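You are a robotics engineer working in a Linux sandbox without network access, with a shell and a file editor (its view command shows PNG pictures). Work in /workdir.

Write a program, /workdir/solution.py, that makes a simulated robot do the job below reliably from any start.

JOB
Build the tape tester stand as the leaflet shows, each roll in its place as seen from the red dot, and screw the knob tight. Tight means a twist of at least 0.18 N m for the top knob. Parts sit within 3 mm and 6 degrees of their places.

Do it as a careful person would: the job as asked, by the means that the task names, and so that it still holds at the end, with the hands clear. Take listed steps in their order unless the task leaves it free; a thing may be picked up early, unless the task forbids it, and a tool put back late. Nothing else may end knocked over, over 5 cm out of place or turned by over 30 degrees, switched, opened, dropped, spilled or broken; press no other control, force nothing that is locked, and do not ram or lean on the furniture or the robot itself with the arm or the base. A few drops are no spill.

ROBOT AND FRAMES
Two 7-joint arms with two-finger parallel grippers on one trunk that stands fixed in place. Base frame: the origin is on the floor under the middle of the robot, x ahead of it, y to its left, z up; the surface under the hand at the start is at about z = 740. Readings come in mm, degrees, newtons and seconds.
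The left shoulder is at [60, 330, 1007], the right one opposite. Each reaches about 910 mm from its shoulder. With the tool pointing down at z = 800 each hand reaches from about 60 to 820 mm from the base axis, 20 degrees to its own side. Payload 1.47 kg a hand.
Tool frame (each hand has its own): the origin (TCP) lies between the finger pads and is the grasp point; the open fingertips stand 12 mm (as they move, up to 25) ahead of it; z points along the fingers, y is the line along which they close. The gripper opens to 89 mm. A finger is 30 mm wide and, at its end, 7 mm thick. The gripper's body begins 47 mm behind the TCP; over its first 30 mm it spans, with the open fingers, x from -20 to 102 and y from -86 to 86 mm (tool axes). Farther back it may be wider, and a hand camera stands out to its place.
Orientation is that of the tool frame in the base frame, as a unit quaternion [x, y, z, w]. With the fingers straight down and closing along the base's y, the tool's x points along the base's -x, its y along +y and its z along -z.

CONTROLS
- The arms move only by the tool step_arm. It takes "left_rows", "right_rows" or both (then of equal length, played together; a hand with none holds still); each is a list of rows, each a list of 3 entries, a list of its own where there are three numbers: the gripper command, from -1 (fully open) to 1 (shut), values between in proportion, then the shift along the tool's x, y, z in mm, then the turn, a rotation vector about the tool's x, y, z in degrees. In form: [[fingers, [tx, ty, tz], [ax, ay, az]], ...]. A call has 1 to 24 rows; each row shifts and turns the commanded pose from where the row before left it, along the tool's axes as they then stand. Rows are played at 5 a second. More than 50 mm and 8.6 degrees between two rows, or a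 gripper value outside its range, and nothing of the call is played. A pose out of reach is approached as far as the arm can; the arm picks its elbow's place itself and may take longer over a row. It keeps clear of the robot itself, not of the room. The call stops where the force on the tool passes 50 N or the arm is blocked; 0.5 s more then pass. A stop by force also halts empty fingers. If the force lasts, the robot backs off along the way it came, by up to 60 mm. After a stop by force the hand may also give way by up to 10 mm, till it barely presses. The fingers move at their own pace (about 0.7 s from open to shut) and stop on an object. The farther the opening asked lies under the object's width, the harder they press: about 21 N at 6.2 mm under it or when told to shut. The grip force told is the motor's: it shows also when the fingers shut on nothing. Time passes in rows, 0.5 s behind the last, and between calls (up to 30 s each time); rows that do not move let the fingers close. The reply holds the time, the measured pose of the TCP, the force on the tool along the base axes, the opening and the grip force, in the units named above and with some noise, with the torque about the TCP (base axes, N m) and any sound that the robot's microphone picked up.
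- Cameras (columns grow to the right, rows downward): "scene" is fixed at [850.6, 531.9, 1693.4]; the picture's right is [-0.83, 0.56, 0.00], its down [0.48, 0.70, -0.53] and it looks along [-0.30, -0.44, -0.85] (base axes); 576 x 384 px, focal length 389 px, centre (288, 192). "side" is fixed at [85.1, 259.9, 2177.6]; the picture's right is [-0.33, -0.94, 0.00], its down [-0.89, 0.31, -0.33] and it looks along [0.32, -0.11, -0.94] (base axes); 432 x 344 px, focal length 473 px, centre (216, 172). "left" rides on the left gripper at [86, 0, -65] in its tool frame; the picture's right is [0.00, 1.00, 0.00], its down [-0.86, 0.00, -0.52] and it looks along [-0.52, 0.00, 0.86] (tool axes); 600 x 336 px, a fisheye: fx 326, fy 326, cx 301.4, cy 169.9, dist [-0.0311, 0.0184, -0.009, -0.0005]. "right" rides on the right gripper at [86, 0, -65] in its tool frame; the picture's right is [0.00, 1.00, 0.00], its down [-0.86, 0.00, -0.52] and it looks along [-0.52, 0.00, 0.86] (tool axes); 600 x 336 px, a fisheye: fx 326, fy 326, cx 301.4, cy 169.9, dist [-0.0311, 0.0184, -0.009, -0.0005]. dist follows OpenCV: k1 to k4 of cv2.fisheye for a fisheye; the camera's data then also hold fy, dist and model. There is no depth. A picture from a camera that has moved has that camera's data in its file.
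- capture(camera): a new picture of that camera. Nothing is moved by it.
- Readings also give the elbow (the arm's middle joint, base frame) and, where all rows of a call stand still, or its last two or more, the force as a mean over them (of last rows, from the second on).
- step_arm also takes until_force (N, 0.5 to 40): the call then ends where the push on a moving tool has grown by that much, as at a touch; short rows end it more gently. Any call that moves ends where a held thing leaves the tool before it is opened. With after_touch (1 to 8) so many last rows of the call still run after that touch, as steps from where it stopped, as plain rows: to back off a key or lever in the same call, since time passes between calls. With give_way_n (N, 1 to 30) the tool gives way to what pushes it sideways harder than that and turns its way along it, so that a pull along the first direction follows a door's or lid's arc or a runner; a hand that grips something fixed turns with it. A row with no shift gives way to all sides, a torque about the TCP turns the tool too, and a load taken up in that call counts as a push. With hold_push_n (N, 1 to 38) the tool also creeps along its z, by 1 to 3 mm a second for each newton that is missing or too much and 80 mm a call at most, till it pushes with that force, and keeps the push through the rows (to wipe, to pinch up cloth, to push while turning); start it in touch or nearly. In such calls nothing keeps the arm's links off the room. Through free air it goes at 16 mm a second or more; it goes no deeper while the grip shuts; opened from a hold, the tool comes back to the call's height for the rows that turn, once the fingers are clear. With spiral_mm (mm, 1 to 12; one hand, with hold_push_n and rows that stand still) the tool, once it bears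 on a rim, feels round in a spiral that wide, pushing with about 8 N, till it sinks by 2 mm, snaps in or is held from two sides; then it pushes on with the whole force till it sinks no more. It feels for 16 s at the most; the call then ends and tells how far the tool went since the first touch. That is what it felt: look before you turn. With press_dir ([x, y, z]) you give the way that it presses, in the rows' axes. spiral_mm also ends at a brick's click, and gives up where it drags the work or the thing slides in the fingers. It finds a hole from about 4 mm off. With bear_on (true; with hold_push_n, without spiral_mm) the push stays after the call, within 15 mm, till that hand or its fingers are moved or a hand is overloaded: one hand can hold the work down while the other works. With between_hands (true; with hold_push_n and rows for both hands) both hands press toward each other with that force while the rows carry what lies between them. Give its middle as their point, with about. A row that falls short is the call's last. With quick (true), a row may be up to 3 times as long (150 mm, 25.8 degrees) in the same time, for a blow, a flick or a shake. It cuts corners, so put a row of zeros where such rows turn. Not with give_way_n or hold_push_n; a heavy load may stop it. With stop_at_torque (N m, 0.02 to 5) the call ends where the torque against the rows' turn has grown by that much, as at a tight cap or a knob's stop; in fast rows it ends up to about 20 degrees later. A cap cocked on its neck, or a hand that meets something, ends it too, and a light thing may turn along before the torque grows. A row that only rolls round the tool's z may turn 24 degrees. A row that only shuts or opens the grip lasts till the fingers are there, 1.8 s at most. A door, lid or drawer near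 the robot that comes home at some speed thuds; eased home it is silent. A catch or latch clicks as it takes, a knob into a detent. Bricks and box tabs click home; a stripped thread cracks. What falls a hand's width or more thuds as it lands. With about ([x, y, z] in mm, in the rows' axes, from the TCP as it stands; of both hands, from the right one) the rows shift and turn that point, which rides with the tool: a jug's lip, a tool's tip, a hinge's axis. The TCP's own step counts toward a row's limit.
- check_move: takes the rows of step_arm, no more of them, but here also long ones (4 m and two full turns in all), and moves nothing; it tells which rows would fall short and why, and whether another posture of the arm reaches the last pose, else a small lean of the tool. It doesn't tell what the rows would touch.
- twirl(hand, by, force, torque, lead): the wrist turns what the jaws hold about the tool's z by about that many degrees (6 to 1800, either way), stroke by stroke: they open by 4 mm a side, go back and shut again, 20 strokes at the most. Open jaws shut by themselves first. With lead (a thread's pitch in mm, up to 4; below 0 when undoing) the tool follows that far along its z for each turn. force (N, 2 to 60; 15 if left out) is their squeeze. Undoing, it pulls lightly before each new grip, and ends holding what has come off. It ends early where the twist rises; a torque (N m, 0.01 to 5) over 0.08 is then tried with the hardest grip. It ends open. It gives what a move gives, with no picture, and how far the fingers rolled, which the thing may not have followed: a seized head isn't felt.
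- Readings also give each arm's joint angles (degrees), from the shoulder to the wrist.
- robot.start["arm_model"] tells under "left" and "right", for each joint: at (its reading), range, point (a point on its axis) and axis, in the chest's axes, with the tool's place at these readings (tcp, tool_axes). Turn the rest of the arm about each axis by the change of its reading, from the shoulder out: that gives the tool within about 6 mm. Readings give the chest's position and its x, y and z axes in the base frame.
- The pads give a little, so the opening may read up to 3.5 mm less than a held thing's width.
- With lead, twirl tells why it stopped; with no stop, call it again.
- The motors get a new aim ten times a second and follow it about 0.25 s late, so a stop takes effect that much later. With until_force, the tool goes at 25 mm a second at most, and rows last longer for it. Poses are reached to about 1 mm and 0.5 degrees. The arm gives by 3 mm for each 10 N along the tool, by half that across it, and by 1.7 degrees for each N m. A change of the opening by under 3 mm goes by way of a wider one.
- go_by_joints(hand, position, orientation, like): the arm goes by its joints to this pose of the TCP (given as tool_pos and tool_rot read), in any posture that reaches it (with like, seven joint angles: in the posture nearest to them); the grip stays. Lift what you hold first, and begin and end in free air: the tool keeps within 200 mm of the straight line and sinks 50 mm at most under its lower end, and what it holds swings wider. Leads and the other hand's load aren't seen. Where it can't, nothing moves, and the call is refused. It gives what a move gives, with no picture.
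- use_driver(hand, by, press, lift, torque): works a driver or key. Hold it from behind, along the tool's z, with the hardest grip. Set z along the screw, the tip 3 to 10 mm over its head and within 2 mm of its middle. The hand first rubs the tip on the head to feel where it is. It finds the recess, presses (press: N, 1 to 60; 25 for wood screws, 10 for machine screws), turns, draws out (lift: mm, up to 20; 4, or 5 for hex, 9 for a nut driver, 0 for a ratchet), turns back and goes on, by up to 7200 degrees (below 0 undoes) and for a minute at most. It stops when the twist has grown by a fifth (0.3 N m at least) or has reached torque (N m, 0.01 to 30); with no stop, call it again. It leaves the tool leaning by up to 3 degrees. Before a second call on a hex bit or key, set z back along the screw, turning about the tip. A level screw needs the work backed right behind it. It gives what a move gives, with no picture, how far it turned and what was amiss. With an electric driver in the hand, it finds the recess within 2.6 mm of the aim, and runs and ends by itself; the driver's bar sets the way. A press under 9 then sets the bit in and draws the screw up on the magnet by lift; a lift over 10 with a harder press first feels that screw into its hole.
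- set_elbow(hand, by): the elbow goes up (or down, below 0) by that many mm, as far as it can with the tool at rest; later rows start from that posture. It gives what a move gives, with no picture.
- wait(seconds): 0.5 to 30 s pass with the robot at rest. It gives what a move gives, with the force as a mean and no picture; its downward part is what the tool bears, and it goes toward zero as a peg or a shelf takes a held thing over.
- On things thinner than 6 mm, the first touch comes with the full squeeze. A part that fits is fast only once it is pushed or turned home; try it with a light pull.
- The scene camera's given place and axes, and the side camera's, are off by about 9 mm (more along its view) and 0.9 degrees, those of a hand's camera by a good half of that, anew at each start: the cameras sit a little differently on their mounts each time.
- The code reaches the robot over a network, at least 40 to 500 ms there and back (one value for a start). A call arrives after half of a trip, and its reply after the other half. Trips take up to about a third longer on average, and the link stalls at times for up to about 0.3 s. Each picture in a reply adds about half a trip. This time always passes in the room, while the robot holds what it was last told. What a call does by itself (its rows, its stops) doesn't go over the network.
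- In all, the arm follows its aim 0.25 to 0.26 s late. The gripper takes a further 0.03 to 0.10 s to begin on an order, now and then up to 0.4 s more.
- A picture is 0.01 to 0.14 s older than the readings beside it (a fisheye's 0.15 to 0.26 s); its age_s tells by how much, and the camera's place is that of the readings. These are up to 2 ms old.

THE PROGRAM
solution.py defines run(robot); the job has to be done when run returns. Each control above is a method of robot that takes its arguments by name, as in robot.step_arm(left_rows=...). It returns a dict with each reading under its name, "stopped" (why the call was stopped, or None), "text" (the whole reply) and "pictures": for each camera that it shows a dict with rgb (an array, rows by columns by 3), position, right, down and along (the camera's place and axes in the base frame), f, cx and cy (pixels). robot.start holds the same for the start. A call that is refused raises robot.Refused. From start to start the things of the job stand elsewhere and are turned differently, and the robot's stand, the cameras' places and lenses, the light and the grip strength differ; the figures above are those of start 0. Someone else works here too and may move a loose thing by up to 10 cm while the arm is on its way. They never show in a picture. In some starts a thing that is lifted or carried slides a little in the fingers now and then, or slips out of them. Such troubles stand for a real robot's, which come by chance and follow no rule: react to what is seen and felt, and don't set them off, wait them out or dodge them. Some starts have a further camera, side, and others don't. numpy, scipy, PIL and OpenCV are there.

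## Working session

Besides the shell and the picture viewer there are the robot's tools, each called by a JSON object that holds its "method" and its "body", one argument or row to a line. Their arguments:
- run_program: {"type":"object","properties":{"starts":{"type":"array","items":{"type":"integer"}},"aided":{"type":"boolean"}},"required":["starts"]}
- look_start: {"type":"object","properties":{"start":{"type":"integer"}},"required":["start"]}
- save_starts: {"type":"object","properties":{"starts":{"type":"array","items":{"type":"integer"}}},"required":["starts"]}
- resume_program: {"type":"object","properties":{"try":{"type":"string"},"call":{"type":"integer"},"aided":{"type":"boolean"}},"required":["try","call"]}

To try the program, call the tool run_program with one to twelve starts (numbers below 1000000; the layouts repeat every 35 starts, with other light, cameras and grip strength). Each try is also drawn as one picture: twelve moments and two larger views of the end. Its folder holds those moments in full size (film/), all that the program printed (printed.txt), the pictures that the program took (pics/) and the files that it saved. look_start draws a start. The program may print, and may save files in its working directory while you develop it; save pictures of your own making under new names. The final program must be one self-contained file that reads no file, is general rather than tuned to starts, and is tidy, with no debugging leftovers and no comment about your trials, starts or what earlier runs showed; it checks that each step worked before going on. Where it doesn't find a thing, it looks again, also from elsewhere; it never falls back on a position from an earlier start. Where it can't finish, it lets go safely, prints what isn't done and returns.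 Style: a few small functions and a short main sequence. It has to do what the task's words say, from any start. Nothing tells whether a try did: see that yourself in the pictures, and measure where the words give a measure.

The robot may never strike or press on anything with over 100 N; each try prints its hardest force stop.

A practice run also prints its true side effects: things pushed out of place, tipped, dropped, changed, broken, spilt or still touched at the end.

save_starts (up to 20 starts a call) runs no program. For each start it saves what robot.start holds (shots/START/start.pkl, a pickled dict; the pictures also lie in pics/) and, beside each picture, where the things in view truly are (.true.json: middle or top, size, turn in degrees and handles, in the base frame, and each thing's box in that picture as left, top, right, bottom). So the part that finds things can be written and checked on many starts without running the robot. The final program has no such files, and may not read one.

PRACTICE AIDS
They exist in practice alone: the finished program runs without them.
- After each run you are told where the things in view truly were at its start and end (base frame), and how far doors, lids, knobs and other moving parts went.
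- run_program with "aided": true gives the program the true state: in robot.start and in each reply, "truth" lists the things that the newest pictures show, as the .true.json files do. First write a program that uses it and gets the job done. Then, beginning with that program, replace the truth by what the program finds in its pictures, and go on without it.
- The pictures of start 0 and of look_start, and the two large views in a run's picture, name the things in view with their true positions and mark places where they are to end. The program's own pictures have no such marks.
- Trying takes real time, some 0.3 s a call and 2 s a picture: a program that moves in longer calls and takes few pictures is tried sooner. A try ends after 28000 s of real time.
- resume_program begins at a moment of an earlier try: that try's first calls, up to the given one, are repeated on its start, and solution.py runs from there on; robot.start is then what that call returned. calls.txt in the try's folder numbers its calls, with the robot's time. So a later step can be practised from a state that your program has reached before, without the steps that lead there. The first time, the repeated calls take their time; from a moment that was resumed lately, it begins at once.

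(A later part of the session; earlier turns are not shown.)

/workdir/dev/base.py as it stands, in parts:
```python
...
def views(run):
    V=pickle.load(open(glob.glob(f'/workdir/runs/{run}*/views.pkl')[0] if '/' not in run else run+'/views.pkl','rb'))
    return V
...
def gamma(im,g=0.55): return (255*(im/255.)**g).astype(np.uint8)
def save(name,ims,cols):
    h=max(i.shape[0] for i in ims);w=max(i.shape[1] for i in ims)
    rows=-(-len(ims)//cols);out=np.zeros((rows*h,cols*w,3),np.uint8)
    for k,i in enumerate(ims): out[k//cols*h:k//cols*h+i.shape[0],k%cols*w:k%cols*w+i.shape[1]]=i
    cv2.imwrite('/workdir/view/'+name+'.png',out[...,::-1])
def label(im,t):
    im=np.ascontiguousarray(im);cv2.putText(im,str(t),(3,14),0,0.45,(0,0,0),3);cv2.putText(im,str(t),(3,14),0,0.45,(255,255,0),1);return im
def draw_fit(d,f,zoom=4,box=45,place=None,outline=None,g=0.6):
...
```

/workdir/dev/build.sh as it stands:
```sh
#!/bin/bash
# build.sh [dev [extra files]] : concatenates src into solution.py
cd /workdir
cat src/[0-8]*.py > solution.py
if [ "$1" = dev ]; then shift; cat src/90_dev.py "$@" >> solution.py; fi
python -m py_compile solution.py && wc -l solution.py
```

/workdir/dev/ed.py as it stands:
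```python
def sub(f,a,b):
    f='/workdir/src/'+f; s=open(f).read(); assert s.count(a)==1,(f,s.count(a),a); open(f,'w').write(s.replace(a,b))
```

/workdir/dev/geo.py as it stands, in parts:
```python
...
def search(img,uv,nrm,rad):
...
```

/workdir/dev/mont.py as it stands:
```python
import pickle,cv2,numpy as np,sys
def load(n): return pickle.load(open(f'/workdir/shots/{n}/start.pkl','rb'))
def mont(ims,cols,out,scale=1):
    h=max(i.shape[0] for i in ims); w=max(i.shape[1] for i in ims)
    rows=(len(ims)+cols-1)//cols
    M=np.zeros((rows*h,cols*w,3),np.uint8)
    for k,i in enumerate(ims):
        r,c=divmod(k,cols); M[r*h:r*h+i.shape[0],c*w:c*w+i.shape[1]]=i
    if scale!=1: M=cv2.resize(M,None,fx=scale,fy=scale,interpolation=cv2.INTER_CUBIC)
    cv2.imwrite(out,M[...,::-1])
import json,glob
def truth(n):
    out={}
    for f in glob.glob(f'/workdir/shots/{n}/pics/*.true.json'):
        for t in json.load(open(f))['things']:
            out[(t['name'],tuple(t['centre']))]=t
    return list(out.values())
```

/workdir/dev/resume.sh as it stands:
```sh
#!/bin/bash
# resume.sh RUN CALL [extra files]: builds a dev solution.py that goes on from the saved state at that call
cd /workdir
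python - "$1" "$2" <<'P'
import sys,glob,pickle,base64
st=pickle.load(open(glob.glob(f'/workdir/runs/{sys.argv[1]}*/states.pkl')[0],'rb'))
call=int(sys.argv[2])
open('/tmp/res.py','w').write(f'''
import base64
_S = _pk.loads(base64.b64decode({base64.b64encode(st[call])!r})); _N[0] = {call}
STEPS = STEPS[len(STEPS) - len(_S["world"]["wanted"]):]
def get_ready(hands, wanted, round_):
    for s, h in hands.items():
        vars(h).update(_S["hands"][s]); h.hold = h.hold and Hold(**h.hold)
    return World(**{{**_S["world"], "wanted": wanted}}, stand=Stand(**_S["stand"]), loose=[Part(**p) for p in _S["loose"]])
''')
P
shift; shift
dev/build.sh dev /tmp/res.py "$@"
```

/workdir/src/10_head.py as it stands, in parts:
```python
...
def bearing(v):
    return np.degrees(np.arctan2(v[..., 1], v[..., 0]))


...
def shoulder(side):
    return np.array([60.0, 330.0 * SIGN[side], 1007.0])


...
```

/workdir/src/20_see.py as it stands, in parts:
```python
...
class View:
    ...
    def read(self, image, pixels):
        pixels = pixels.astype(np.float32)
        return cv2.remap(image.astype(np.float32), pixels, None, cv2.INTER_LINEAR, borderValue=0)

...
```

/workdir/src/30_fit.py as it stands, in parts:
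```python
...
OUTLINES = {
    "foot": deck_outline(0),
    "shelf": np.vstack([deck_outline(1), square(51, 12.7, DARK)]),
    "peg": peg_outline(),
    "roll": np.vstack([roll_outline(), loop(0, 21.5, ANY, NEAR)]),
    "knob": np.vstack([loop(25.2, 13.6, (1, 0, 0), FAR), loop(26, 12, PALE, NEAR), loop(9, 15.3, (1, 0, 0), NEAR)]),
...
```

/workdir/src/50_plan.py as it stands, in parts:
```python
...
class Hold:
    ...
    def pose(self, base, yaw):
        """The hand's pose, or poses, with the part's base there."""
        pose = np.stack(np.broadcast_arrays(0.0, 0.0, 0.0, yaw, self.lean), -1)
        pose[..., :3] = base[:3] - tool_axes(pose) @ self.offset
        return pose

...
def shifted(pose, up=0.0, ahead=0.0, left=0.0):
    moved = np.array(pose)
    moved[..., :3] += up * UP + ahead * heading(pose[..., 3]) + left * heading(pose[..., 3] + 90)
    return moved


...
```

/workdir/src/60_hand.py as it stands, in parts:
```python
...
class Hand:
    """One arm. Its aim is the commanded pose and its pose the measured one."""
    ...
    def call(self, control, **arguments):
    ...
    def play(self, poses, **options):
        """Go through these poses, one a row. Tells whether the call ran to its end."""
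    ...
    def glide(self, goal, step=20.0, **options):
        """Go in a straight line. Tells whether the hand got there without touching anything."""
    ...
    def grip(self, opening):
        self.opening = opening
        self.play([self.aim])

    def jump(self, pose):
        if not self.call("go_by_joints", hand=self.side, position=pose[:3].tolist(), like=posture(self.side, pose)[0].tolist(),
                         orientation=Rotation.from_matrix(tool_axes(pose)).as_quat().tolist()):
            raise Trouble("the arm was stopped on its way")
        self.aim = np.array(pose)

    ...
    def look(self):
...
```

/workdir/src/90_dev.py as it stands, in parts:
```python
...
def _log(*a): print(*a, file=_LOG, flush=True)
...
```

```bash
cd /workdir; grep -n -E "STEP|TROUBLE|SLID|MOVED|STOCK|END|spiral|TOUCH" runs/011_start1/log.txt | cut -c1-200; tail -34 runs/011_start1/log.txt | cut -c1-420; cat > /tmp/a.py <<'E'
exec(open('/workdir/dev/base.py').read())
V=views('011');ims=[]
for n,d in enumerate(V):
    for f in d['fits'][:1]:
        if len(f['outline'])==len(OUTLINES['knob']): ims.append(label(draw_fit(d,f,3,60),f"{n} {f['who']} {f['share']:.2f}"))
for d in V[-4:]: ims.append(gamma(cv2.resize(d['pic']['rgb'][140:320,210:390],None,fx=2,fy=2)))
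save('a',ims[-16:],4)
E
python /tmp/a.py
```

```text
1:STEP peg 3 round 0 call 439
22:MOVED stand 3.4441652950808486
30:#463 830.8 l step {'until_force': 6} at [463.4  58.5 883.3  29.9  50.1] e [ 1.1 -0.7  4.9] w 25.7 F [1.3, 0.2, 1.8] TOUCH 
35:STEP orange 0 round 0 call 467
65:#492 882.4 r step {'until_force': 6} at [532.3  76.8 882.  -20.2  24.9] e [1.  0.  4.3] w 43.0 F [-0.1, -0.6, 1.3] TOUCH 
70:STEP teal 1 round 0 call 496
105:STEP purple 2 round 0 call 525
137:STEP pink 3 round 0 call 551
165:#574 1022.0 r step {'until_force': 6} at [474.   66.3 880.6  60.3  12.4] e [0.8 1.  4.1] w 42.7 F [0.3, 0.0, 1.4] TOUCH 
170:STEP knob 0 round 0 call 578
184:TROUBLE the knob is not where it was
185:STEP knob 0 round 1 call 591
202:STOCK [803.5 169.5 740. ] 1.0 [('knob', 677, 49, 740)]
214:TROUBLE the knob is not where it was
215:STEP knob 0 round 2 call 623
232:STOCK [803.5 171.  740. ] 1.0 [('knob', 677, 49, 740)]
244:TROUBLE the knob is not where it was
245:STEP knob 0 round 3 call 655
262:STOCK [803.5 169.5 740. ] 1.0 [('knob', 676, 49, 740)]
275:TROUBLE the knob is not where it was
276:STEP knob 0 round 4 call 688
293:STOCK [803.5 169.5 740. ] 1.0 [('knob', 677, 49, 740)]
319:#731 1261.3 l step {'until_force': 4} at [500.2  99.8 925.4 -30.1   0.1] e [ 0.2 -0.6 13.1] w 31.9 F [-1.4, -0.2, 0.1] TOUCH 
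330:END real 516 cpu 34
#713 1231.0 l go_b  at [648.7  61.  984.9 -20.3   0. ] e [-0. -0. -0.] w 48.4 F [0.2, 0.5, -0.2]  
#714 1238.5 l step {'until_force': 4} at [677.2  49.7 815.7 -20.   -0.1] e [ 0.3  0.3 -0.9] w 48.4 F [-0.8, -0.2, -0.5]  
#715 1239.6 l wait  at [677.2  49.7 815.9 -20.   -0.1] e [ 0.3  0.3 -0.7] w 48.4 F [-0.7, 0.4, -0.4]  
   fit v57 sight [677.4  48.9 740.    0.    0.   28.8] d [ 0.41 -0.49  0.    0.    0.    0.  ] q 0.56
#717 1240.7 l step {'until_force': 4} at [677.9  49.  811.  -20.   -0.1] e [ 0.5  0.1 -0.6] w 48.4 F [-0.8, -0.4, -0.5]  
#718 1243.1 l step {'until_force': 4} at [677.7  48.7 771.4 -20.   -0.1] e [ 0.3 -0.2 -0.2] w 48.4 F [0.3, -0.8, 0.2]  
#719 1244.2 l wait  at [677.7  48.7 771.7 -20.   -0.1] e [ 0.3 -0.2  0.1] w 48.4 F [0.0, 0.5, -0.3]  
   fit v58 sight [676.7  49.4 740.    0.    0.   28.8] d [-0.62  0.48  0.    0.    0.    0.  ] q 0.48
#721 1245.6 l step  at [677.7  48.7 771.5 -20.   -0.1] e [ 0.3 -0.2 -0.1] w 31.9 F [-1.1, -0.3, 0.0]  
#722 1247.2 l step  at [677.6  48.5 817.1 -20.   -0.2] e [ 0.2 -0.4  0.5] w 31.9 F [0.6, 0.1, 0.2]  
#723 1249.9 l step  at [651.4  60.7 984.4 -20.   -0.2] e [ 1.4 -0.7 -0.6] w 31.9 F [-0.3, -0.9, 0.3]  
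#724 1252.4 l go_b  at [500.3  99.8 985.4 -30.1   0.2] e [-0.  0.  0.] w 31.9 F [0.0, 0.0, -0.7]  
#725 1253.5 l wait  at [500.1  99.9 985.2 -30.1   0.2] e [0.4 0.1 0.2] w 31.9 F [0.1, -1.0, 0.3]  
   fit v59 check_hold [ 499.3  100.4  953.6   -0.3   -0.5 -341.4] d [ 0.02 -0.04  0.13 -0.31 -0.54  0.  ] q 0.70
   fit v59 check_hold [ 500.2   99.7  954.2   -1.3   -2.3 -341.4] d [ 0.94 -0.66  0.66 -1.33 -2.29  0.  ] q 0.73
   fit v59 find_stand [499.  100.8 833.7   0.    0.  279.5] d [ 0.49  0.31  0.    0.    0.   -0.65] q 0.44
#727 1257.0 l step {'until_force': 4} at [499.9 100.4 933.2 -30.1   0.1] e [-0.   0.1 -0.1] w 31.9 F [-0.8, -0.6, 0.0]  
#728 1258.2 l wait  at [500.5  99.8 932.8 -30.1   0.2] e [ 0.6 -0.5 -0.5] w 31.9 F [-1.0, -1.2, -0.5]  
   fit v60 check_hold [ 499.6  100.2  901.2   -0.5   -0.9 -341.4] d [-0.03 -0.08 -0.03 -0.54 -0.93  0.  ] q 0.70
   fit v60 check_hold [ 500.1   99.9  901.4   -1.1   -1.9 -341.4] d [ 0.43 -0.41  0.15 -1.09 -1.88  0.  ] q 0.73
   fit v60 line_up [498.1 101.9 833.7   0.    0.  280.3] d [-0.91  1.13  0.    0.    0.    0.73] q 0.31
#730 1259.6 l step {'until_force': 4} at [500.3  99.8 930.7 -30.1   0.1] e [ 0.3 -0.6 -0.6] w 31.9 F [1.1, 0.2, 0.0]  
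#731 1261.3 l step {'until_force': 4} at [500.2  99.8 925.4 -30.1   0.1] e [ 0.2 -0.6 13.1] w 31.9 F [-1.4, -0.2, 0.1] TOUCH 
#732 1262.4 l wait  at [500.3  99.8 925.5 -30.1   0.1] e [0.1 0.  0.1] w 31.9 F [-1.0, 0.1, -0.1]  
#734 1324.9 l twir {'by': 1080, 'force': 15, 'torque': 0.25, 'lead': 1.25} at [ 498.1  101.   921.7 -179.9    0.5] e [-2.1  1.2 -3.7] w 48.1 F [0.2, -0.5, 0.0] T [0.02, 0.04, -0.04]  ['fingers rolled: 1050.0', 'strokes: 7']
#735 1326.0 l wait  at [ 498.1  100.9  921.8 -179.9    0.5] e [-2.1  1.1 -3.6] w 48.1 F [0.3, -0.1, 0.2]  
#737 1387.2 l twir {'by': 1080, 'force': 15, 'torque': 0.25, 'lead': 1.25} at [499.  100.9 920.4 179.7   0.1] e [-1.2  1.1 -5. ] w 48.1 F [0.5, -0.1, -0.8] T [0.0, -0.02, 0.01]  ['fingers rolled: 900.0', 'strokes: 6']
#738 1388.3 l wait  at [499.  100.9 920.4 179.7   0.1] e [-1.2  1.1 -5. ] w 48.1 F [-0.4, 0.0, 0.2]  
#740 1390.1 l step  at [499.1 100.8 955.2 179.7   0. ] e [ 0.1 -0.1 -0.2] w 50.3 F [-0.5, 0.2, 0.5]  
#741 1391.2 l wait  at [498.9 101.1 954.7 179.7   0.1] e [-0.1  0.2 -0.7] w 50.3 F [0.2, 0.0, -0.1]  
#743 1392.5 l step  at [499.5 101.  984.3 179.7   0.1] e [ 0.5  0.1 -0.7] w 50.3 F [-0.5, -1.0, 0.3]  
#744 1394.4 l go_b  at [ 423.7  350.7 1042.5  -94.4    0.1] e [-0.  0.  0.] w 50.3 F [-0.5, -0.2, -0.5]  
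#745 1396.3 l go_b  at [ 350.3  600.5 1100.2    0.2    0.2] e [-0.  0.  0.] w 50.3 F [0.6, 0.2, -0.1]  
END real 516 cpu 34
```

View /workdir/view/a.png

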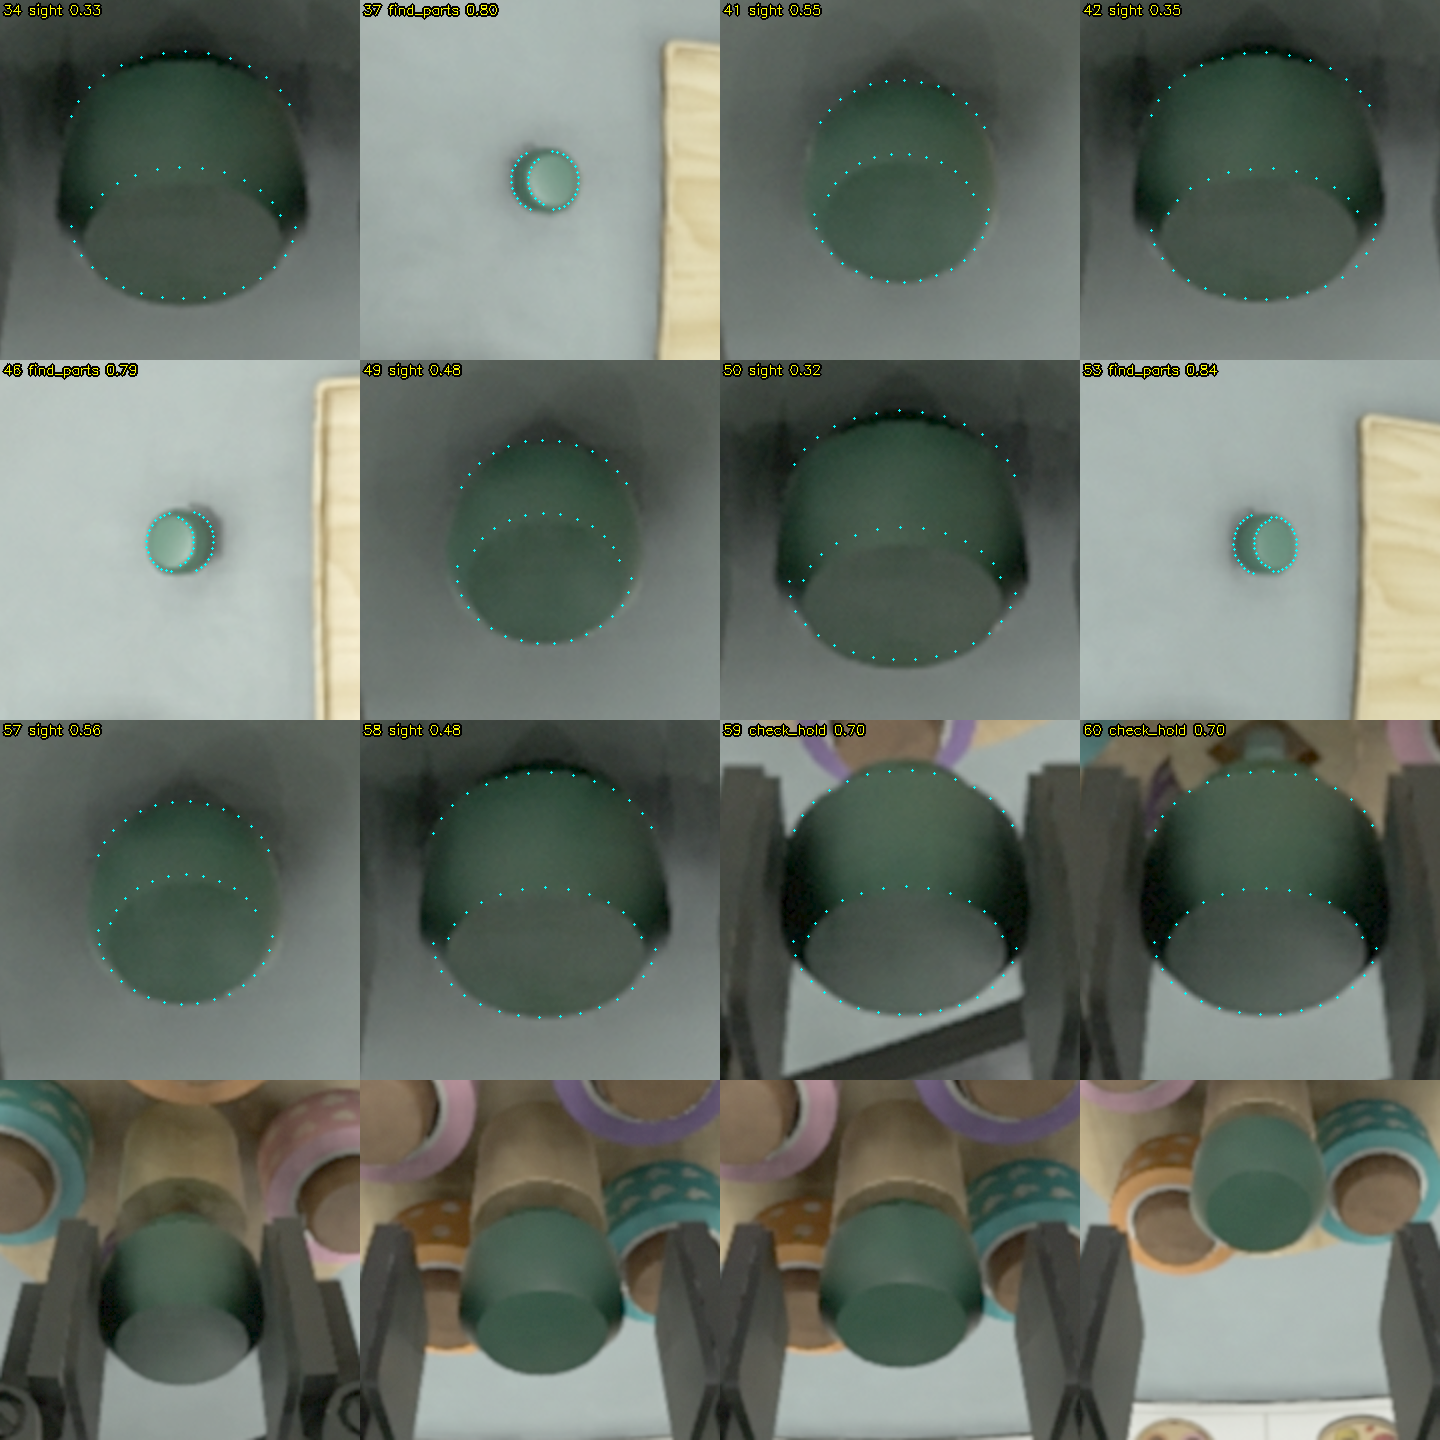

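```bash
cd /workdir && sed -n '729,737p' runs/011_start1/calls.txt; cat > /tmp/x1.py <<'E'

def _run(robot):
    h = Hand(robot, "left"); h.opening = 0
    st = _pk.loads(base64.b64decode(_B)); h.mount = st["hands"]["left"]["mount"]; h.grey = st["hands"]["left"]["grey"]
    def rows(n, a, dz=0, **o):
        h.call("step_arm", left_rows=[[1 - 2 * h.opening / 89, [0, 0, dz], [0, 0, a]]] * n, **o)
        _log("   T", h.reply["left_torque"], "J7", h.reply["left_joint angles"][6], "grip", h.reply["left_grasp_force"])
    _log(robot.start["text"])
    total = 0
    for stroke in range(10):
        while True:
            j = h.reply["left_joint angles"][6]
            if j < -100: break
            rows(4, 15, hold_push_n=3, stop_at_torque=0.12); total += 60
            _log("   total", total)
            if h.reply["stopped"]: break
        if h.reply["stopped"]: break
        h.opening = 42; rows(1, 0)
        rows(int((150 - h.reply["left_joint angles"][6]) / 20), -20)
        h.opening = 0; rows(1, 0)
    _log(h.reply["text"])
    h.look()
    for k in range(14):
        rows(1, 3); h.call("wait", seconds=0.5); _log("   Tw", h.reply["left_torque"])
        if k % 4 == 3: h.look()
    h.opening = 50; rows(1, 0); h.look()
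E
python - <<'E'
import pickle,base64
st=pickle.load(open('/workdir/runs/011_start1/states.pkl','rb'))
open('/tmp/b.py','w').write(f"\nimport base64\n_B={base64.b64encode(st[688])!r}\n")
E
dev/build.sh dev /tmp/b.py /tmp/x1.py
```

```text
729 1258.3 s capture
730 1259.6 s step_arm
731 1261.3 s step_arm
732 1262.4 s wait
733 1262.6 s capture
734 1324.9 s twirl
735 1326.0 s wait
736 1326.1 s capture
737 1387.2 s twirl
1208 solution.py
```

{"method": "resume_program", "body": {
  "try": "011_start1",
  "call": 731
}}

```text
start 1: the program ran to its end; ended at 1407 s after 104 calls; force stops 0; side effects: none; picture: runs/012_start1/film.png
truly, at the start (base frame, mm): tester stand foot middle [504.0, 101.0, 817.0], turned 10.0 degrees; wooden peg middle [395.0, 281.0, 759.0], turned 174.0 degrees; red tester roll middle [346.0, -186.0, 750.0], turned 29.0 degrees; wooden peg middle [661.0, 432.0, 763.0], turned -124.0 degrees; yellow tester roll middle [759.0, 99.0, 750.0], turned 108.0 degrees; wooden peg middle [592.0, 311.0, 759.0], turned 43.0 degrees; green tester roll middle [555.0, 237.0, 750.0], turned -157.0 degrees; wooden peg middle [891.0, 440.0, 759.0], turned -72.0 degrees; blue tester roll middle [839.0, -145.0, 750.0], turned -59.0 degrees; round shelf middle [695.0, 229.0, 765.0], turned -91.0 degrees; wooden peg middle [459.0, 379.0, 759.0], turned -172.0 degrees; pink tester roll middle [624.0, -52.0, 754.0], turned -16.0 degrees; wooden peg middle [595.0, 543.0, 759.0], turned 20.0 degrees; orange tester roll middle [533.0, -304.0, 750.0], turned -110.0 degrees; wooden peg middle [696.0, 120.0, 759.0], turned 98.0 degrees; teal tester roll middle [560.0, -61.0, 754.0], turned -90.0 degrees
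truly, at the end (base frame, mm): tester stand foot middle [500.0, 99.0, 817.0], turned -5.0 degrees; wooden peg middle [462.0, 66.0, 773.0], turned -109.0 degrees; red tester roll middle [462.0, 66.0, 774.0], turned 26.0 degrees; wooden peg middle [538.0, 131.0, 773.0], turned 63.0 degrees; yellow tester roll middle [532.0, 61.0, 774.0], turned -127.0 degrees; wooden peg middle [473.0, 132.0, 858.0], turned -81.0 degrees; green tester roll middle [538.0, 130.0, 774.0], turned 158.0 degrees; wooden peg middle [467.0, 71.0, 858.0], turned -27.0 degrees; blue tester roll middle [467.0, 138.0, 774.0], turned -83.0 degrees; round shelf middle [500.0, 99.0, 859.0], turned 175.0 degrees; wooden peg middle [529.0, 65.0, 858.0], turned 74.0 degrees; pink tester roll middle [468.0, 71.0, 859.0], turned -61.0 degrees; wooden peg middle [467.0, 138.0, 773.0], turned -55.0 degrees; orange tester roll middle [530.0, 64.0, 859.0], turned -97.0 degrees; wooden peg middle [533.0, 60.0, 773.0], turned -116.0 degrees; teal tester roll middle [535.0, 128.0, 859.0], turned 175.0 degrees
```

```bash
cd /workdir; python - <<'E'
import re
L=open('/workdir/runs/012_start1/log.txt').read().split('\n')
for i,l in enumerate(L):
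    if l.startswith('#'):
        m=re.search(r'^(#\d+) (\S+) l (\w+).* at \[(.*?)\].* w (\S+) F (\[.*?\])(.*)',l)
        nx=L[i+1].split()
        if m[3]=='step' and 'hold_push' not in l and nx[0]=='T' and i<len(L)-70: continue
        if m[3]=='step' and i>len(L)-64: continue
        print(m[1],m[2],' '.join(m[4].split()),m[5],m[6],' '.join(nx),re.sub(r'T \[.*?\]','',m[7]).strip()[:200], L[i+2].strip() if 'total' in L[i+2] else '')
    elif l and not l.startswith(('  ','left_','right_','chest')): print(l[:300])
E
```

```text
time_s: 1261.3
left joints allow a turn about the tool's z of: [170.0, -180.0]
stopped in row 5 (left hand): the force on the tool changed by as much as was asked; the commanded pose now lies on the row's line, as far along as the tool got
#1 1262.7 498.6 100.1 922.2 -90.4 -0.2 32.1 [-2.3, -1.0, -1.3] T [-0.03, 0.09, -0.02] J7 -61.6 grip 25.1  total 60
#2 1264.2 498.9 100.5 922.3 -150.1 0.1 32.1 [-5.6, 2.0, 2.0] T [0.09, 0.11, 0.05] J7 -121.1 grip 25.0  total 120
#6 1271.7 499.2 100. 921. 50.3 -0.2 31.6 [-4.9, 1.0, 3.4] T [0.08, 0.1, 0.07] J7 77.9 grip 24.6  total 180
#7 1273.2 499.5 101.1 921.5 -9.8 -0.1 31.6 [-5.4, 3.5, 3.7] T [0.21, 0.08, 0.04] J7 18.5 grip 24.7  total 240
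#8 1274.6 502.2 102.9 920.9 -69.6 -0.2 31.6 [0.4, 4.2, 0.6] T [0.09, -0.06, 0.0] J7 -41.3 grip 25.1  total 300
#9 1276.0 503.7 99.7 920.9 -129.9 -0.2 31.6 [4.6, -0.8, 1.0] T [-0.03, -0.08, 0.0] J7 -100.6 grip 25.3  total 360
#13 1283.7 502.3 97.5 919.4 50. 0. 31.8 [3.6, -2.9, 2.4] T [-0.08, -0.05, 0.05] J7 78.2 grip 24.9  total 420
#14 1285.2 502.9 96.3 919.8 -9.9 0.7 31.8 [2.5, -4.4, 3.6] T [-0.09, -0.01, 0.04] J7 18.7 grip 25.2  total 480
#15 1286.6 502. 95.8 919.7 -70.1 0.6 31.8 [1.0, -5.1, 3.3] T [-0.09, 0.12, 0.02] J7 -40.9 grip 25.0  total 540
#16 1288.0 500.4 95.6 919. -129.9 0.2 31.8 [-1.7, -4.6, 3.5] T [-0.08, 0.04, 0.01] J7 -100.2 grip 24.9  total 600
#20 1295.2 502.9 99.7 916.4 50.1 -0.1 31.5 [2.5, -1.4, 2.3] T [0.04, 0.01, 0.0] J7 78.0 grip 25.2  total 660
#21 1296.7 503.6 96.9 917. -10.3 0.3 31.5 [3.2, -5.0, 4.1] T [-0.15, -0.03, 0.06] J7 18.3 grip 25.1  total 720
#22 1298.1 501.6 96. 917.3 -70.6 0.4 31.5 [1.6, -5.2, 3.1] T [-0.15, 0.04, 0.04] J7 -41.2 grip 25.7  total 780
#23 1299.5 499.2 96.6 916.8 -130.5 -0. 31.5 [-4.7, -4.4, 3.2] T [-0.05, 0.1, 0.03] J7 -100.1 grip 25.1  total 840
#27 1307.1 500.4 99.6 914.1 50.1 -0.1 31.5 [-2.3, 0.0, 3.4] T [0.0, 0.02, 0.02] J7 78.3 grip 25.0  total 900
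#28 1308.8 501. 98.1 913.7 -10.4 0.1 31.5 [-1.5, -3.8, 1.6] T [-0.13, 0.02, 0.01] J7 18.5 grip 24.8  total 960
#29 1310.2 500.3 97.2 913.5 -70.2 0.2 31.5 [-2.9, -3.7, 3.8] T [-0.12, 0.14, 0.03] J7 -40.5 grip 24.7  total 1020
#30 1311.6 499.1 97.8 913.6 -130.5 0.3 31.2 [-5.5, -2.3, 5.4] T [0.02, 0.16, 0.01] J7 -100.3 grip 25.1  total 1080
#34 1319.0 500.6 99.7 912.3 49.9 -0.1 31.8 [-0.8, -0.8, 3.4] T [0.0, 0.06, 0.01] J7 78.2 grip 24.7  total 1140
#35 1320.4 501.1 98.4 911.9 -10.2 0.1 31.8 [1.5, -2.9, 2.9] T [-0.13, 0.04, 0.03] J7 18.7 grip 25.0  total 1200
#36 1322.0 500.3 97.4 911.7 -70.2 0.3 31.8 [-2.3, -3.9, 4.3] T [0.05, 0.04, 0.03] J7 -40.6 grip 24.9  total 1260
#37 1323.4 499. 97.9 911.9 -130.5 0.3 31.8 [-4.5, -2.1, 3.9] T [-0.04, 0.03, 0.04] J7 -100.1 grip 25.4  total 1320
#41 1330.3 499.9 98.8 909.9 50.2 0.2 31.6 [-0.7, -3.5, 2.3] T [0.0, -0.02, 0.03] J7 79.0 grip 25.0  total 1380
#42 1331.8 500.1 98.5 909.7 -10. 0.2 31.6 [-2.9, -2.3, 3.7] T [0.1, 0.06, 0.05] J7 19.3 grip 24.9  total 1440
#43 1333.2 499.9 98.3 909.5 -69.9 0.1 31.6 [-2.5, -1.8, 2.0] T [0.04, 0.08, -0.02] J7 -40.0 grip 25.1  total 1500
#44 1334.6 499.7 98.6 909.7 -129.8 0.3 31.6 [-2.5, -1.5, 3.4] T [0.03, 0.08, 0.01] J7 -99.4 grip 25.2  total 1560
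#45 1336.1 499.6 98.9 909.5 170.1 0.2 31.6 [-3.8, -0.8, 3.0] T [-0.03, 0.0, 0.06] J7 -158.6 grip 24.5  total 1620
#49 1344.7 500.2 99.4 907.6 50.1 0.1 31.0 [-1.5, 0.8, 3.1] T [-0.01, -0.02, 0.0] J7 78.8 grip 25.1  total 1680
#50 1346.1 500.4 98.9 907.4 -10.3 0.1 31.0 [1.3, -1.7, 2.3] T [-0.02, 0.03, -0.01] J7 19.0 grip 24.6  total 1740
#51 1347.6 500.4 98.2 907.3 -70.3 0.1 31.0 [0.1, -3.3, 2.7] T [0.02, 0.09, 0.06] J7 -40.5 grip 25.1  total 1800
#52 1349.0 499.9 98.3 907.1 -130.2 0.2 31.0 [-1.5, -1.0, 3.4] T [-0.01, 0.07, 0.0] J7 -99.6 grip 24.8  total 1860
#53 1350.4 499.5 98.8 906.8 170. 0.2 31.0 [-3.0, -1.6, 2.4] T [0.04, -0.02, 0.0] J7 -158.4 grip 24.6  total 1920
#57 1358.2 500.2 99.1 905.8 50.1 -0. 31.7 [-4.0, -0.2, 3.4] T [0.0, 0.05, 0.03] J7 78.7 grip 24.8  total 1980
#58 1359.6 500.3 99. 905.6 -9.9 -0.1 31.7 [-3.5, 0.4, 4.0] T [-0.05, -0.01, 0.03] J7 19.6 grip 24.7  total 2040
#59 1361.0 500.4 99. 905.5 -70. 0. 31.7 [-4.4, -0.8, 3.4] T [0.0, 0.03, 0.02] J7 -39.8 grip 25.0  total 2100
#60 1362.5 500. 98.9 905.2 -130.1 -0. 31.7 [-2.8, 0.0, 2.1] T [0.01, 0.01, 0.03] J7 -99.4 grip 25.1  total 2160
#61 1363.9 500.2 99. 905.1 169.9 -0. 31.2 [-3.8, -0.3, 4.4] T [0.01, 0.07, 0.06] J7 -158.7 grip 25.2  total 2220
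#65 1371.3 500. 99.4 903.8 97. -0.2 31.7 [-1.8, 0.2, 0.2] T [0.01, 0.02, -0.04] J7 125.1 grip 24.4 stopped in row 3 (left hand): the torque grew by the amount asked; the commanded pose is now the measured one total 2280
time_s: 1371.3
left joints allow a turn about the tool's z of: [300.0, -50.0]
stopped in row 3 (left hand): the torque grew by the amount asked; the commanded pose is now the measured one
#66 1372.5 500. 99.4 903.8 97. -0.2 31.7 [-0.9, 0.0, -0.4] #68 1373.6 l step at [500. 99.4 903.8 94. -0.2] e [0. 0. 0.] w 31.7 F [-0.5, 0.0, 0.1]  
#68 1373.6 500. 99.4 903.8 94. -0.2 31.7 [-0.5, 0.0, 0.1] T [0.02, -0.01, 0.13] J7 122.1 grip 24.6  
#69 1374.8 500. 99.4 903.8 93.9 -0.2 31.7 [-0.5, -0.7, 0.0] Tw [-0.01, 0.0, 0.05]  
#71 1376.7 500. 99.4 903.8 91. -0.2 31.7 [-0.8, -0.2, -0.2] Tw [0.02, 0.0, 0.06]  
#73 1378.7 500. 99.4 903.8 88.1 -0.2 31.7 [0.3, -0.2, 0.6] Tw [-0.04, -0.02, -0.04]  
#75 1380.6 500.1 99.4 903.8 85.2 -0.2 31.7 [1.0, 0.8, -0.4] Tw [0.01, -0.02, 0.1]  
#76 1381.7 500.1 99.4 903.8 85.1 -0.2 31.7 [0.1, -0.9, 0.0] #78 1382.8 l step at [500.1 99.5 903.8 82.5 -0.2] e [0.1 0.1 0. ] w 31.7 F [0.9, 0.2, -0.1]  
#79 1383.9 500.1 99.4 903.8 82.1 -0.2 31.7 [-0.2, -0.5, -0.2] Tw [0.01, 0.02, 0.09]  
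#81 1385.9 500.1 99.5 903.8 79. -0.2 31.7 [0.0, -0.1, -0.2] Tw [-0.02, 0.01, 0.08]  
#83 1388.0 500.2 99.5 903.8 75.9 -0.2 31.7 [0.5, 0.7, 0.0] Tw [0.02, -0.01, -0.02]  
#85 1389.9 500.2 99.5 903.8 73.1 -0.2 31.7 [0.8, -0.1, -0.7] Tw [0.0, 0.01, 0.07]  
#86 1391.0 500.2 99.5 903.8 73.1 -0.2 31.7 [0.3, -0.4, 0.3] #88 1392.1 l step at [500.2 99.5 903.7 70.3 -0.2] e [ 0.2 0.1 -0.1] w 31.7 F [0.1, -1.1, -0.3]  
#89 1393.2 500.2 99.5 903.7 70.2 -0.2 31.7 [0.3, -0.2, -0.9] Tw [0.01, 0.0, 0.1]  
#91 1395.2 500.3 99.7 903.7 67.2 -0.3 31.7 [0.6, 1.0, -0.1] Tw [0.01, 0.01, 0.06]  
#93 1397.2 500.2 99.4 903.8 64.2 -0.2 31.5 [-1.3, -0.6, 1.2] Tw [0.02, 0.03, 0.14]  
#95 1399.1 500.4 99.6 903.8 61.4 -0.2 31.5 [-0.5, 0.2, 1.0] Tw [-0.04, -0.07, 0.22]  
#96 1400.2 500.4 99.6 903.7 61.3 -0.2 31.5 [-0.8, 0.4, -0.6] #98 1401.3 l step at [500.7 99.9 903.8 58.7 -0.2] e [0.7 0.5 0. ] w 31.5 F [0.8, 0.7, 0.1]  
#99 1402.4 500.5 99.7 903.8 58. -0.2 31.5 [-0.7, 0.3, 0.9] Tw [0.08, -0.05, 0.15]  
#101 1404.3 500.6 99.9 903.8 55. -0.2 31.5 [0.9, 1.7, -0.2] Tw [-0.04, -0.04, 0.08]  
#103 1406.5 500.5 99.6 903.7 55. -0.2 50.4 [-0.1, -0.4, 0.2] END real 236 cpu 1  
END real 236 cpu 1
```

```bash
cd /workdir
cat > /tmp/x1.py <<'E'

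def _run(robot):
    h = Hand(robot, "left"); h.opening = 0
    st = _pk.loads(base64.b64decode(_B)); h.mount = st["hands"]["left"]["mount"]; h.grey = st["hands"]["left"]["grey"]
    def roll(by, step, **o):
        n = int(np.ceil(abs(by) / step))
        return h.play([h.aim + [0, 0, 0, by * (k + 1) / n, 0] for k in range(n)], **o)
    def twist(n=4):
        t = []
        for _ in range(n):
            h.call("wait", seconds=0.5); t.append(h.reply["left_torque"][2])
        _log("X   Tw", t, round(np.mean(t), 3), h.reply["left_force"], h.pose.round(1)); return np.mean(t)
    def show(tag): _log("X", tag, h.reply["time_s"], h.pose.round(1), h.width, h.reply["left_force"], h.reply["left_torque"], h.reply["stopped"], [l for l in h.reply["text"].split("\n") if "sound" in l or "heard" in l])
    az = bearing(h.pose[:3] - shoulder("left"))
    centre = np.array([498.5, 101.0, 915.0, 0, 0])
    total = 0; by = 150
    for stroke in range(12):
        by = min(by, 2130 - total)
        roll(-by, 15, hold_push_n=10, stop_at_torque=0.25); total += by; show(f"turn {total}")
        if h.reply["stopped"]: break
        h.grip(42); show("open"); h.aim[:3] = h.pose[:3]
        h.play([np.r_[centre[:3], h.aim[3], 0]])
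        roll(az + 150 - h.aim[3], 23); show("back")
        h.grip(0); show("shut"); by = 300
        if total >= 2130: break
    h.look(); twist()
    for k in range(26):
        roll(-10, 5, hold_push_n=14, bear_on=True); total += 10; show(f"slow {total}"); twist(3)
        if k % 6 == 5: h.look()
    h.grip(50); h.aim[:3] = h.pose[:3]; h.look()
    h.glide(shifted(h.aim, 80), 10)
    for yaw in (az + 100, az + 30): h.jump(np.array([498, 101, 995, yaw, 0]))
    for yaw, lean, back, z in ((az, 30, 60, 985), (az + 60, 60, 70, 900), (az + 60, 85, 70, 880), (az + 60, 60, 70, 985)):
        try:
            h.jump(shifted(np.array([498, 101, z, yaw, lean]), 0, -back - 60 * (z < 950))); h.look()
        except Trouble as t: _log("X", t)
E
dev/build.sh dev /tmp/b.py /tmp/x1.py
```

```text
1218 solution.py
```

{"method": "resume_program", "body": {
  "try": "011_start1",
  "call": 731
}}

```text
start 1: the program ran to its end; ended at 1418 s after 133 calls; force stops 0; side effects: none; picture: runs/013_start1/film.png
truly, at the start (base frame, mm): tester stand foot middle [504.0, 101.0, 817.0], turned 10.0 degrees; wooden peg middle [395.0, 281.0, 759.0], turned 174.0 degrees; red tester roll middle [346.0, -186.0, 750.0], turned 29.0 degrees; wooden peg middle [661.0, 432.0, 763.0], turned -124.0 degrees; yellow tester roll middle [759.0, 99.0, 750.0], turned 108.0 degrees; wooden peg middle [592.0, 311.0, 759.0], turned 43.0 degrees; green tester roll middle [555.0, 237.0, 750.0], turned -157.0 degrees; wooden peg middle [891.0, 440.0, 759.0], turned -72.0 degrees; blue tester roll middle [839.0, -145.0, 750.0], turned -59.0 degrees; round shelf middle [695.0, 229.0, 765.0], turned -91.0 degrees; wooden peg middle [459.0, 379.0, 759.0], turned -172.0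 degrees; pink tester roll middle [624.0, -52.0, 754.0], turned -16.0 degrees; wooden peg middle [595.0, 543.0, 759.0], turned 20.0 degrees; orange tester roll middle [533.0, -304.0, 750.0], turned -110.0 degrees; wooden peg middle [696.0, 120.0, 759.0], turned 98.0 degrees; teal tester roll middle [560.0, -61.0, 754.0], turned -90.0 degrees
truly, at the end (base frame, mm): tester stand foot middle [466.0, 121.0, 817.0], turned 34.0 degrees; wooden peg middle [456.0, 71.0, 773.0], turned -70.0 degrees; red tester roll middle [456.0, 72.0, 774.0], turned 64.0 degrees; wooden peg middle [475.0, 171.0, 773.0], turned 102.0 degrees; yellow tester roll middle [514.0, 111.0, 774.0], turned -88.0 degrees; wooden peg middle [424.0, 131.0, 858.0], turned -45.0 degrees; green tester roll middle [475.0, 170.0, 774.0], turned -164.0 degrees; wooden peg middle [455.0, 78.0, 860.0], turned 9.0 degrees; blue tester roll middle [416.0, 131.0, 774.0], turned -45.0 degrees; round shelf middle [466.0, 121.0, 859.0], turned -147.0 degrees; wooden peg middle [513.0, 113.0, 861.0], turned 133.0 degrees; pink tester roll middle [455.0, 78.0, 860.0], turned -28.0 degrees; wooden peg middle [416.0, 130.0, 773.0], turned -17.0 degrees; orange tester roll middle [514.0, 113.0, 863.0], turned -56.0 degrees; wooden peg middle [516.0, 111.0, 773.0], turned -78.0 degrees; teal tester roll middle [476.0, 164.0, 859.0], turned -146.0 degrees
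Traceback (most recent call last):
  File "solution.py", line 1176, in run
    try: _run(robot)
         ~~~~^^^^^^^
  File "solution.py", line 1213, in _run
    h.glide(shifted(h.aim, 80), 10)
    ~~~~~~~^^^^^^^^^^^^^^^^^^^^^^^^
  File "solution.py", line 761, in glide
    raise Trouble("the arm fell short")
<run_path>.Trouble: the arm fell short
```

```bash
cd /workdir; grep "^X" runs/013_start1/log.txt | sed -E 's/ +/ /g; s/None \[\]//' | cut -c1-200; tail -12 runs/013_start1/log.txt | cut -c1-250
```

```text
X turn 150 1263.9 [ 499.5 100.5 921.9 -179.9 0.5] 32.1 [-6.7, 2.6, 9.2] [0.03, 0.14, 0.01] 
X open 1266.2 [ 497.9 101.4 921. -179.9 0.3] 42.0 [-0.7, 0.8, -1.0] [0.0, -0.02, 0.0] 
X back 1270.7 [501.3 99.5 910.6 122.8 0.1] 42.0 [0.7, 0.4, 0.3] [0.03, 0.02, 0.02] 
X shut 1272.2 [501. 98.7 910.7 122.6 0.1] 31.2 [-2.6, -1.3, 1.4] [-0.02, 0.0, -0.01] 
X turn 450 1276.9 [ 507.9 98.8 911. -177.4 -0.8] 30.7 [7.4, -3.1, 9.5] [-0.08, -0.07, 0.05] 
X open 1278.8 [ 508.6 98.7 910.5 -177.4 -0.7] 42.2 [-0.4, 0.1, 0.3] [-0.02, -0.03, 0.01] 
X back 1283.3 [490.9 101.3 906.4 122.5 0.3] 42.2 [-1.2, -0.3, 0.3] [0.01, 0.0, 0.02] 
X shut 1284.5 [490.7 102. 906.9 122.5 0.3] 0.2 [-0.4, -0.3, -0.4] [0.01, 0.0, 0.0] 
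X turn 750 1288.5 [ 488.3 99.1 894. -108.2 -0.5] 0.2 [-1.3, 1.0, 2.3] [0.04, 0.1, 0.05] stopped in row 17 (left hand): the torque grew by the amount asked; the commanded pose is now the measured one [
X Tw [0.03, 0.02, 0.0, 0.05] 0.025 [-1.7, 0.8, 1.5] [ 488.4 98.9 894.1 -108.2 -0.4]
X slow 760 1295.4 [ 487.1 98.2 893.5 -118.2 -1. ] 0.2 [-9.6, 1.5, 15.1] [0.44, 0.3, 0.24] 
X Tw [0.21, 0.2, 0.2] 0.203 [-9.4, 0.5, 14.0] [ 487.4 98.1 893.5 -118.3 -0.8]
X slow 770 1299.9 [ 487.2 96.8 893. -128.6 -0.3] 0.2 [-9.7, 0.5, 14.0] [0.16, 0.24, 0.12] 
X Tw [0.05, 0.04, 0.05] 0.047 [-8.6, 0.7, 12.4] [ 488. 96.8 892.9 -128.6 -0.3]
X slow 780 1304.3 [ 488.7 95.7 892.7 -138.3 -0. ] 0.2 [-6.5, -0.7, 13.4] [0.06, 0.15, 0.13] 
X Tw [0.09, 0.06, 0.08] 0.077 [-6.1, -1.2, 14.7] [ 489.1 95.8 892.7 -138.4 -0.1]
X slow 790 1308.7 [ 489.7 94.9 892.8 -148.6 -0.2] 0.2 [-2.9, -2.9, 12.2] [-0.1, 0.19, 0.09] 
X Tw [0.13, 0.13, 0.11] 0.123 [-3.3, -2.8, 13.6] [ 489.9 94.9 892.7 -148.7 -0.2]
X slow 800 1313.2 [ 490. 94.5 892.8 -158.5 -0.5] 0.2 [-4.0, -3.7, 13.8] [-0.13, 0.26, 0.15] 
X Tw [0.12, 0.1, 0.15] 0.123 [-3.9, -3.0, 14.9] [ 490.3 94.9 892.8 -158.5 -0.4]
X slow 810 1317.7 [ 490.1 93.8 892.9 -168.6 -0.7] 0.2 [-2.8, -5.2, 13.4] [-0.17, 0.18, 0.14] 
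X Tw [0.12, 0.1, 0.11] 0.11 [-2.2, -4.7, 13.2] [ 490.2 93.9 892.8 -168.6 -0.7]
X slow 820 1323.5 [ 492.1 94.9 892.9 -178.3 -1. ] 0.2 [0.3, -4.4, 13.3] [-0.17, 0.16, 0.1] 
X Tw [0.12, 0.06, 0.11] 0.097 [0.3, -5.2, 14.3] [ 492.6 94.7 892.7 -178.3 -1. ]
X slow 830 1327.9 [493.6 95.4 892.9 171.7 -1.3] 0.2 [2.4, -2.7, 14.5] [-0.06, 0.07, 0.07] 
X Tw [0.05, 0.05, 0.04] 0.047 [2.1, -2.4, 13.4] [493.6 95.6 892.9 171.6 -1.4]
X slow 840 1332.3 [492.6 95.6 892.5 161.8 -1.2] 0.2 [-1.4, -2.5, 14.5] [0.0, -0.01, 0.08] 
X Tw [0.09, 0.07, 0.07] 0.077 [-0.8, -2.2, 15.2] [492.6 95.7 892.5 161.8 -1.2]
X slow 850 1336.7 [491.7 96.3 892.6 151.6 -1.2] 0.2 [-0.2, -1.2, 13.0] [0.0, -0.04, 0.05] 
X Tw [0.05, 0.04, 0.01] 0.033 [-0.3, -1.4, 13.5] [491.7 96.4 892.6 151.6 -1.2]
X slow 860 1341.1 [491.2 96.5 892.6 141.8 -1.1] 0.2 [-0.8, -1.3, 16.4] [0.05, 0.0, 0.11] 
X Tw [0.06, 0.06, 0.05] 0.057 [-2.1, 0.0, 15.5] [491.5 96.6 892.6 141.8 -1. ]
X slow 870 1345.5 [491.1 96.6 892.6 131.8 -0.7] 0.2 [-2.0, -0.8, 13.7] [0.01, 0.05, 0.1] 
X Tw [0.01, 0.04, 0.03] 0.027 [-2.1, -0.2, 14.0] [491.2 96.6 892.6 131.8 -0.8]
X slow 880 1351.3 [489.9 97.1 892.7 121.4 -0.9] 0.2 [-2.3, 1.9, 14.0] [0.13, 0.04, 0.03] 
X Tw [0.04, 0.04, 0.02] 0.033 [-2.1, 0.4, 13.1] [490.1 97.1 892.7 121.4 -1. ]
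X slow 890 1355.7 [489.3 97.8 892.8 111.5 -0.9] 0.2 [-3.1, 2.2, 14.1] [0.15, 0.08, 0.11] 
X Tw [0.0, -0.01, 0.02] 0.003 [-2.0, 2.7, 14.3] [489.4 97.8 892.7 111.5 -0.8]
X slow 900 1360.1 [489. 97.4 892.7 107.7 -0.6] 0.2 [-1.7, -1.7, 13.4] [0.15, 0.07, 0.08] 
X Tw [0.05, 0.07, 0.06] 0.06 [-0.9, -1.5, 12.5] [489.1 97.6 892.6 107.7 -0.6]
X slow 910 1364.3 [489.1 97.6 892.6 107.7 -0.6] 0.2 [-0.8, -0.8, 14.1] [0.28, 0.11, 0.06] 
X Tw [0.08, 0.11, 0.11] 0.1 [-2.4, -1.6, 13.5] [489.1 97.6 892.6 107.7 -0.6]
X slow 920 1368.5 [489.2 97.6 892.6 107.7 -0.6] 0.2 [-0.8, -1.3, 14.3] [0.27, 0.09, 0.08] 
X Tw [0.11, 0.11, 0.11] 0.11 [-2.0, -1.2, 13.9] [489.2 97.6 892.6 107.7 -0.6]
X slow 930 1372.7 [489.2 97.6 892.6 107.7 -0.6] 0.2 [-1.7, -1.3, 14.3] [0.25, 0.1, 0.11] 
X Tw [0.09, 0.11, 0.05] 0.083 [-1.1, -0.2, 13.2] [489.2 97.6 892.6 107.7 -0.6]
X slow 940 1378.2 [489.2 97.6 892.6 107.7 -0.6] 0.2 [-1.0, -1.7, 13.4] [0.21, 0.1, 0.09] 
X Tw [0.11, 0.08, 0.09] 0.093 [-1.5, -0.9, 13.9] [489.2 97.7 892.6 107.7 -0.6]
X slow 950 1382.5 [489.3 97.7 892.6 107.7 -0.6] 0.2 [-0.7, -1.2, 14.0] [0.24, 0.06, 0.08] 
X Tw [0.08, 0.06, 0.06] 0.067 [-1.2, -0.8, 13.6] [489.3 97.7 892.6 107.7 -0.6]
X slow 960 1386.7 [489.3 97.7 892.6 107.7 -0.6] 0.2 [-0.2, -1.2, 14.0] [0.25, 0.1, 0.07] 
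X Tw [0.02, 0.05, 0.07] 0.047 [-1.3, -0.4, 15.0] [489.3 97.7 892.6 107.7 -0.6]
X slow 970 1390.9 [489.3 97.7 892.6 107.7 -0.6] 0.2 [-0.8, -0.8, 14.4] [0.27, 0.11, 0.05] 
X Tw [0.06, 0.08, 0.06] 0.067 [-1.3, -0.8, 14.2] [489.3 97.7 892.6 107.7 -0.6]
X slow 980 1395.1 [489.3 97.7 892.6 107.7 -0.6] 0.2 [-1.1, -0.8, 14.1] [0.26, 0.08, 0.07] 
X Tw [0.06, 0.06, 0.06] 0.06 [-1.5, -1.4, 13.0] [489.4 97.7 892.6 107.7 -0.6]
X slow 990 1399.3 [489.4 97.7 892.6 107.7 -0.6] 0.2 [-1.0, -0.8, 13.7] [0.26, 0.07, 0.1] 
X Tw [0.07, 0.07, 0.09] 0.077 [-0.8, -1.5, 13.6] [489.4 97.8 892.6 107.7 -0.5]
X slow 1000 1404.8 [489.4 97.8 892.6 107.7 -0.5] 0.2 [-1.1, -0.6, 13.7] [0.23, 0.06, 0.07] 
X Tw [0.07, 0.07, 0.08] 0.073 [-0.4, -0.6, 13.5] [489.4 97.8 892.6 107.7 -0.5]
X slow 1010 1409.1 [489.4 97.8 892.6 107.7 -0.5] 0.2 [-0.8, -1.0, 13.7] [0.25, 0.05, 0.07] 
X Tw [0.07, 0.07, 0.04] 0.06 [-1.0, -0.4, 12.8] [489.5 97.8 892.6 107.7 -0.5]
Traceback (most recent call last):
  File "solution.py", line 1176, in run
    try: _run(robot)
         ~~~~^^^^^^^
  File "solution.py", line 1213, in _run
    h.glide(shifted(h.aim, 80), 10)
    ~~~~~~~^^^^^^^^^^^^^^^^^^^^^^^^
  File "solution.py", line 761, in glide
    raise Trouble("the arm fell short")
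<run_path>.Trouble: the arm fell short

END real 312 cpu 1
```

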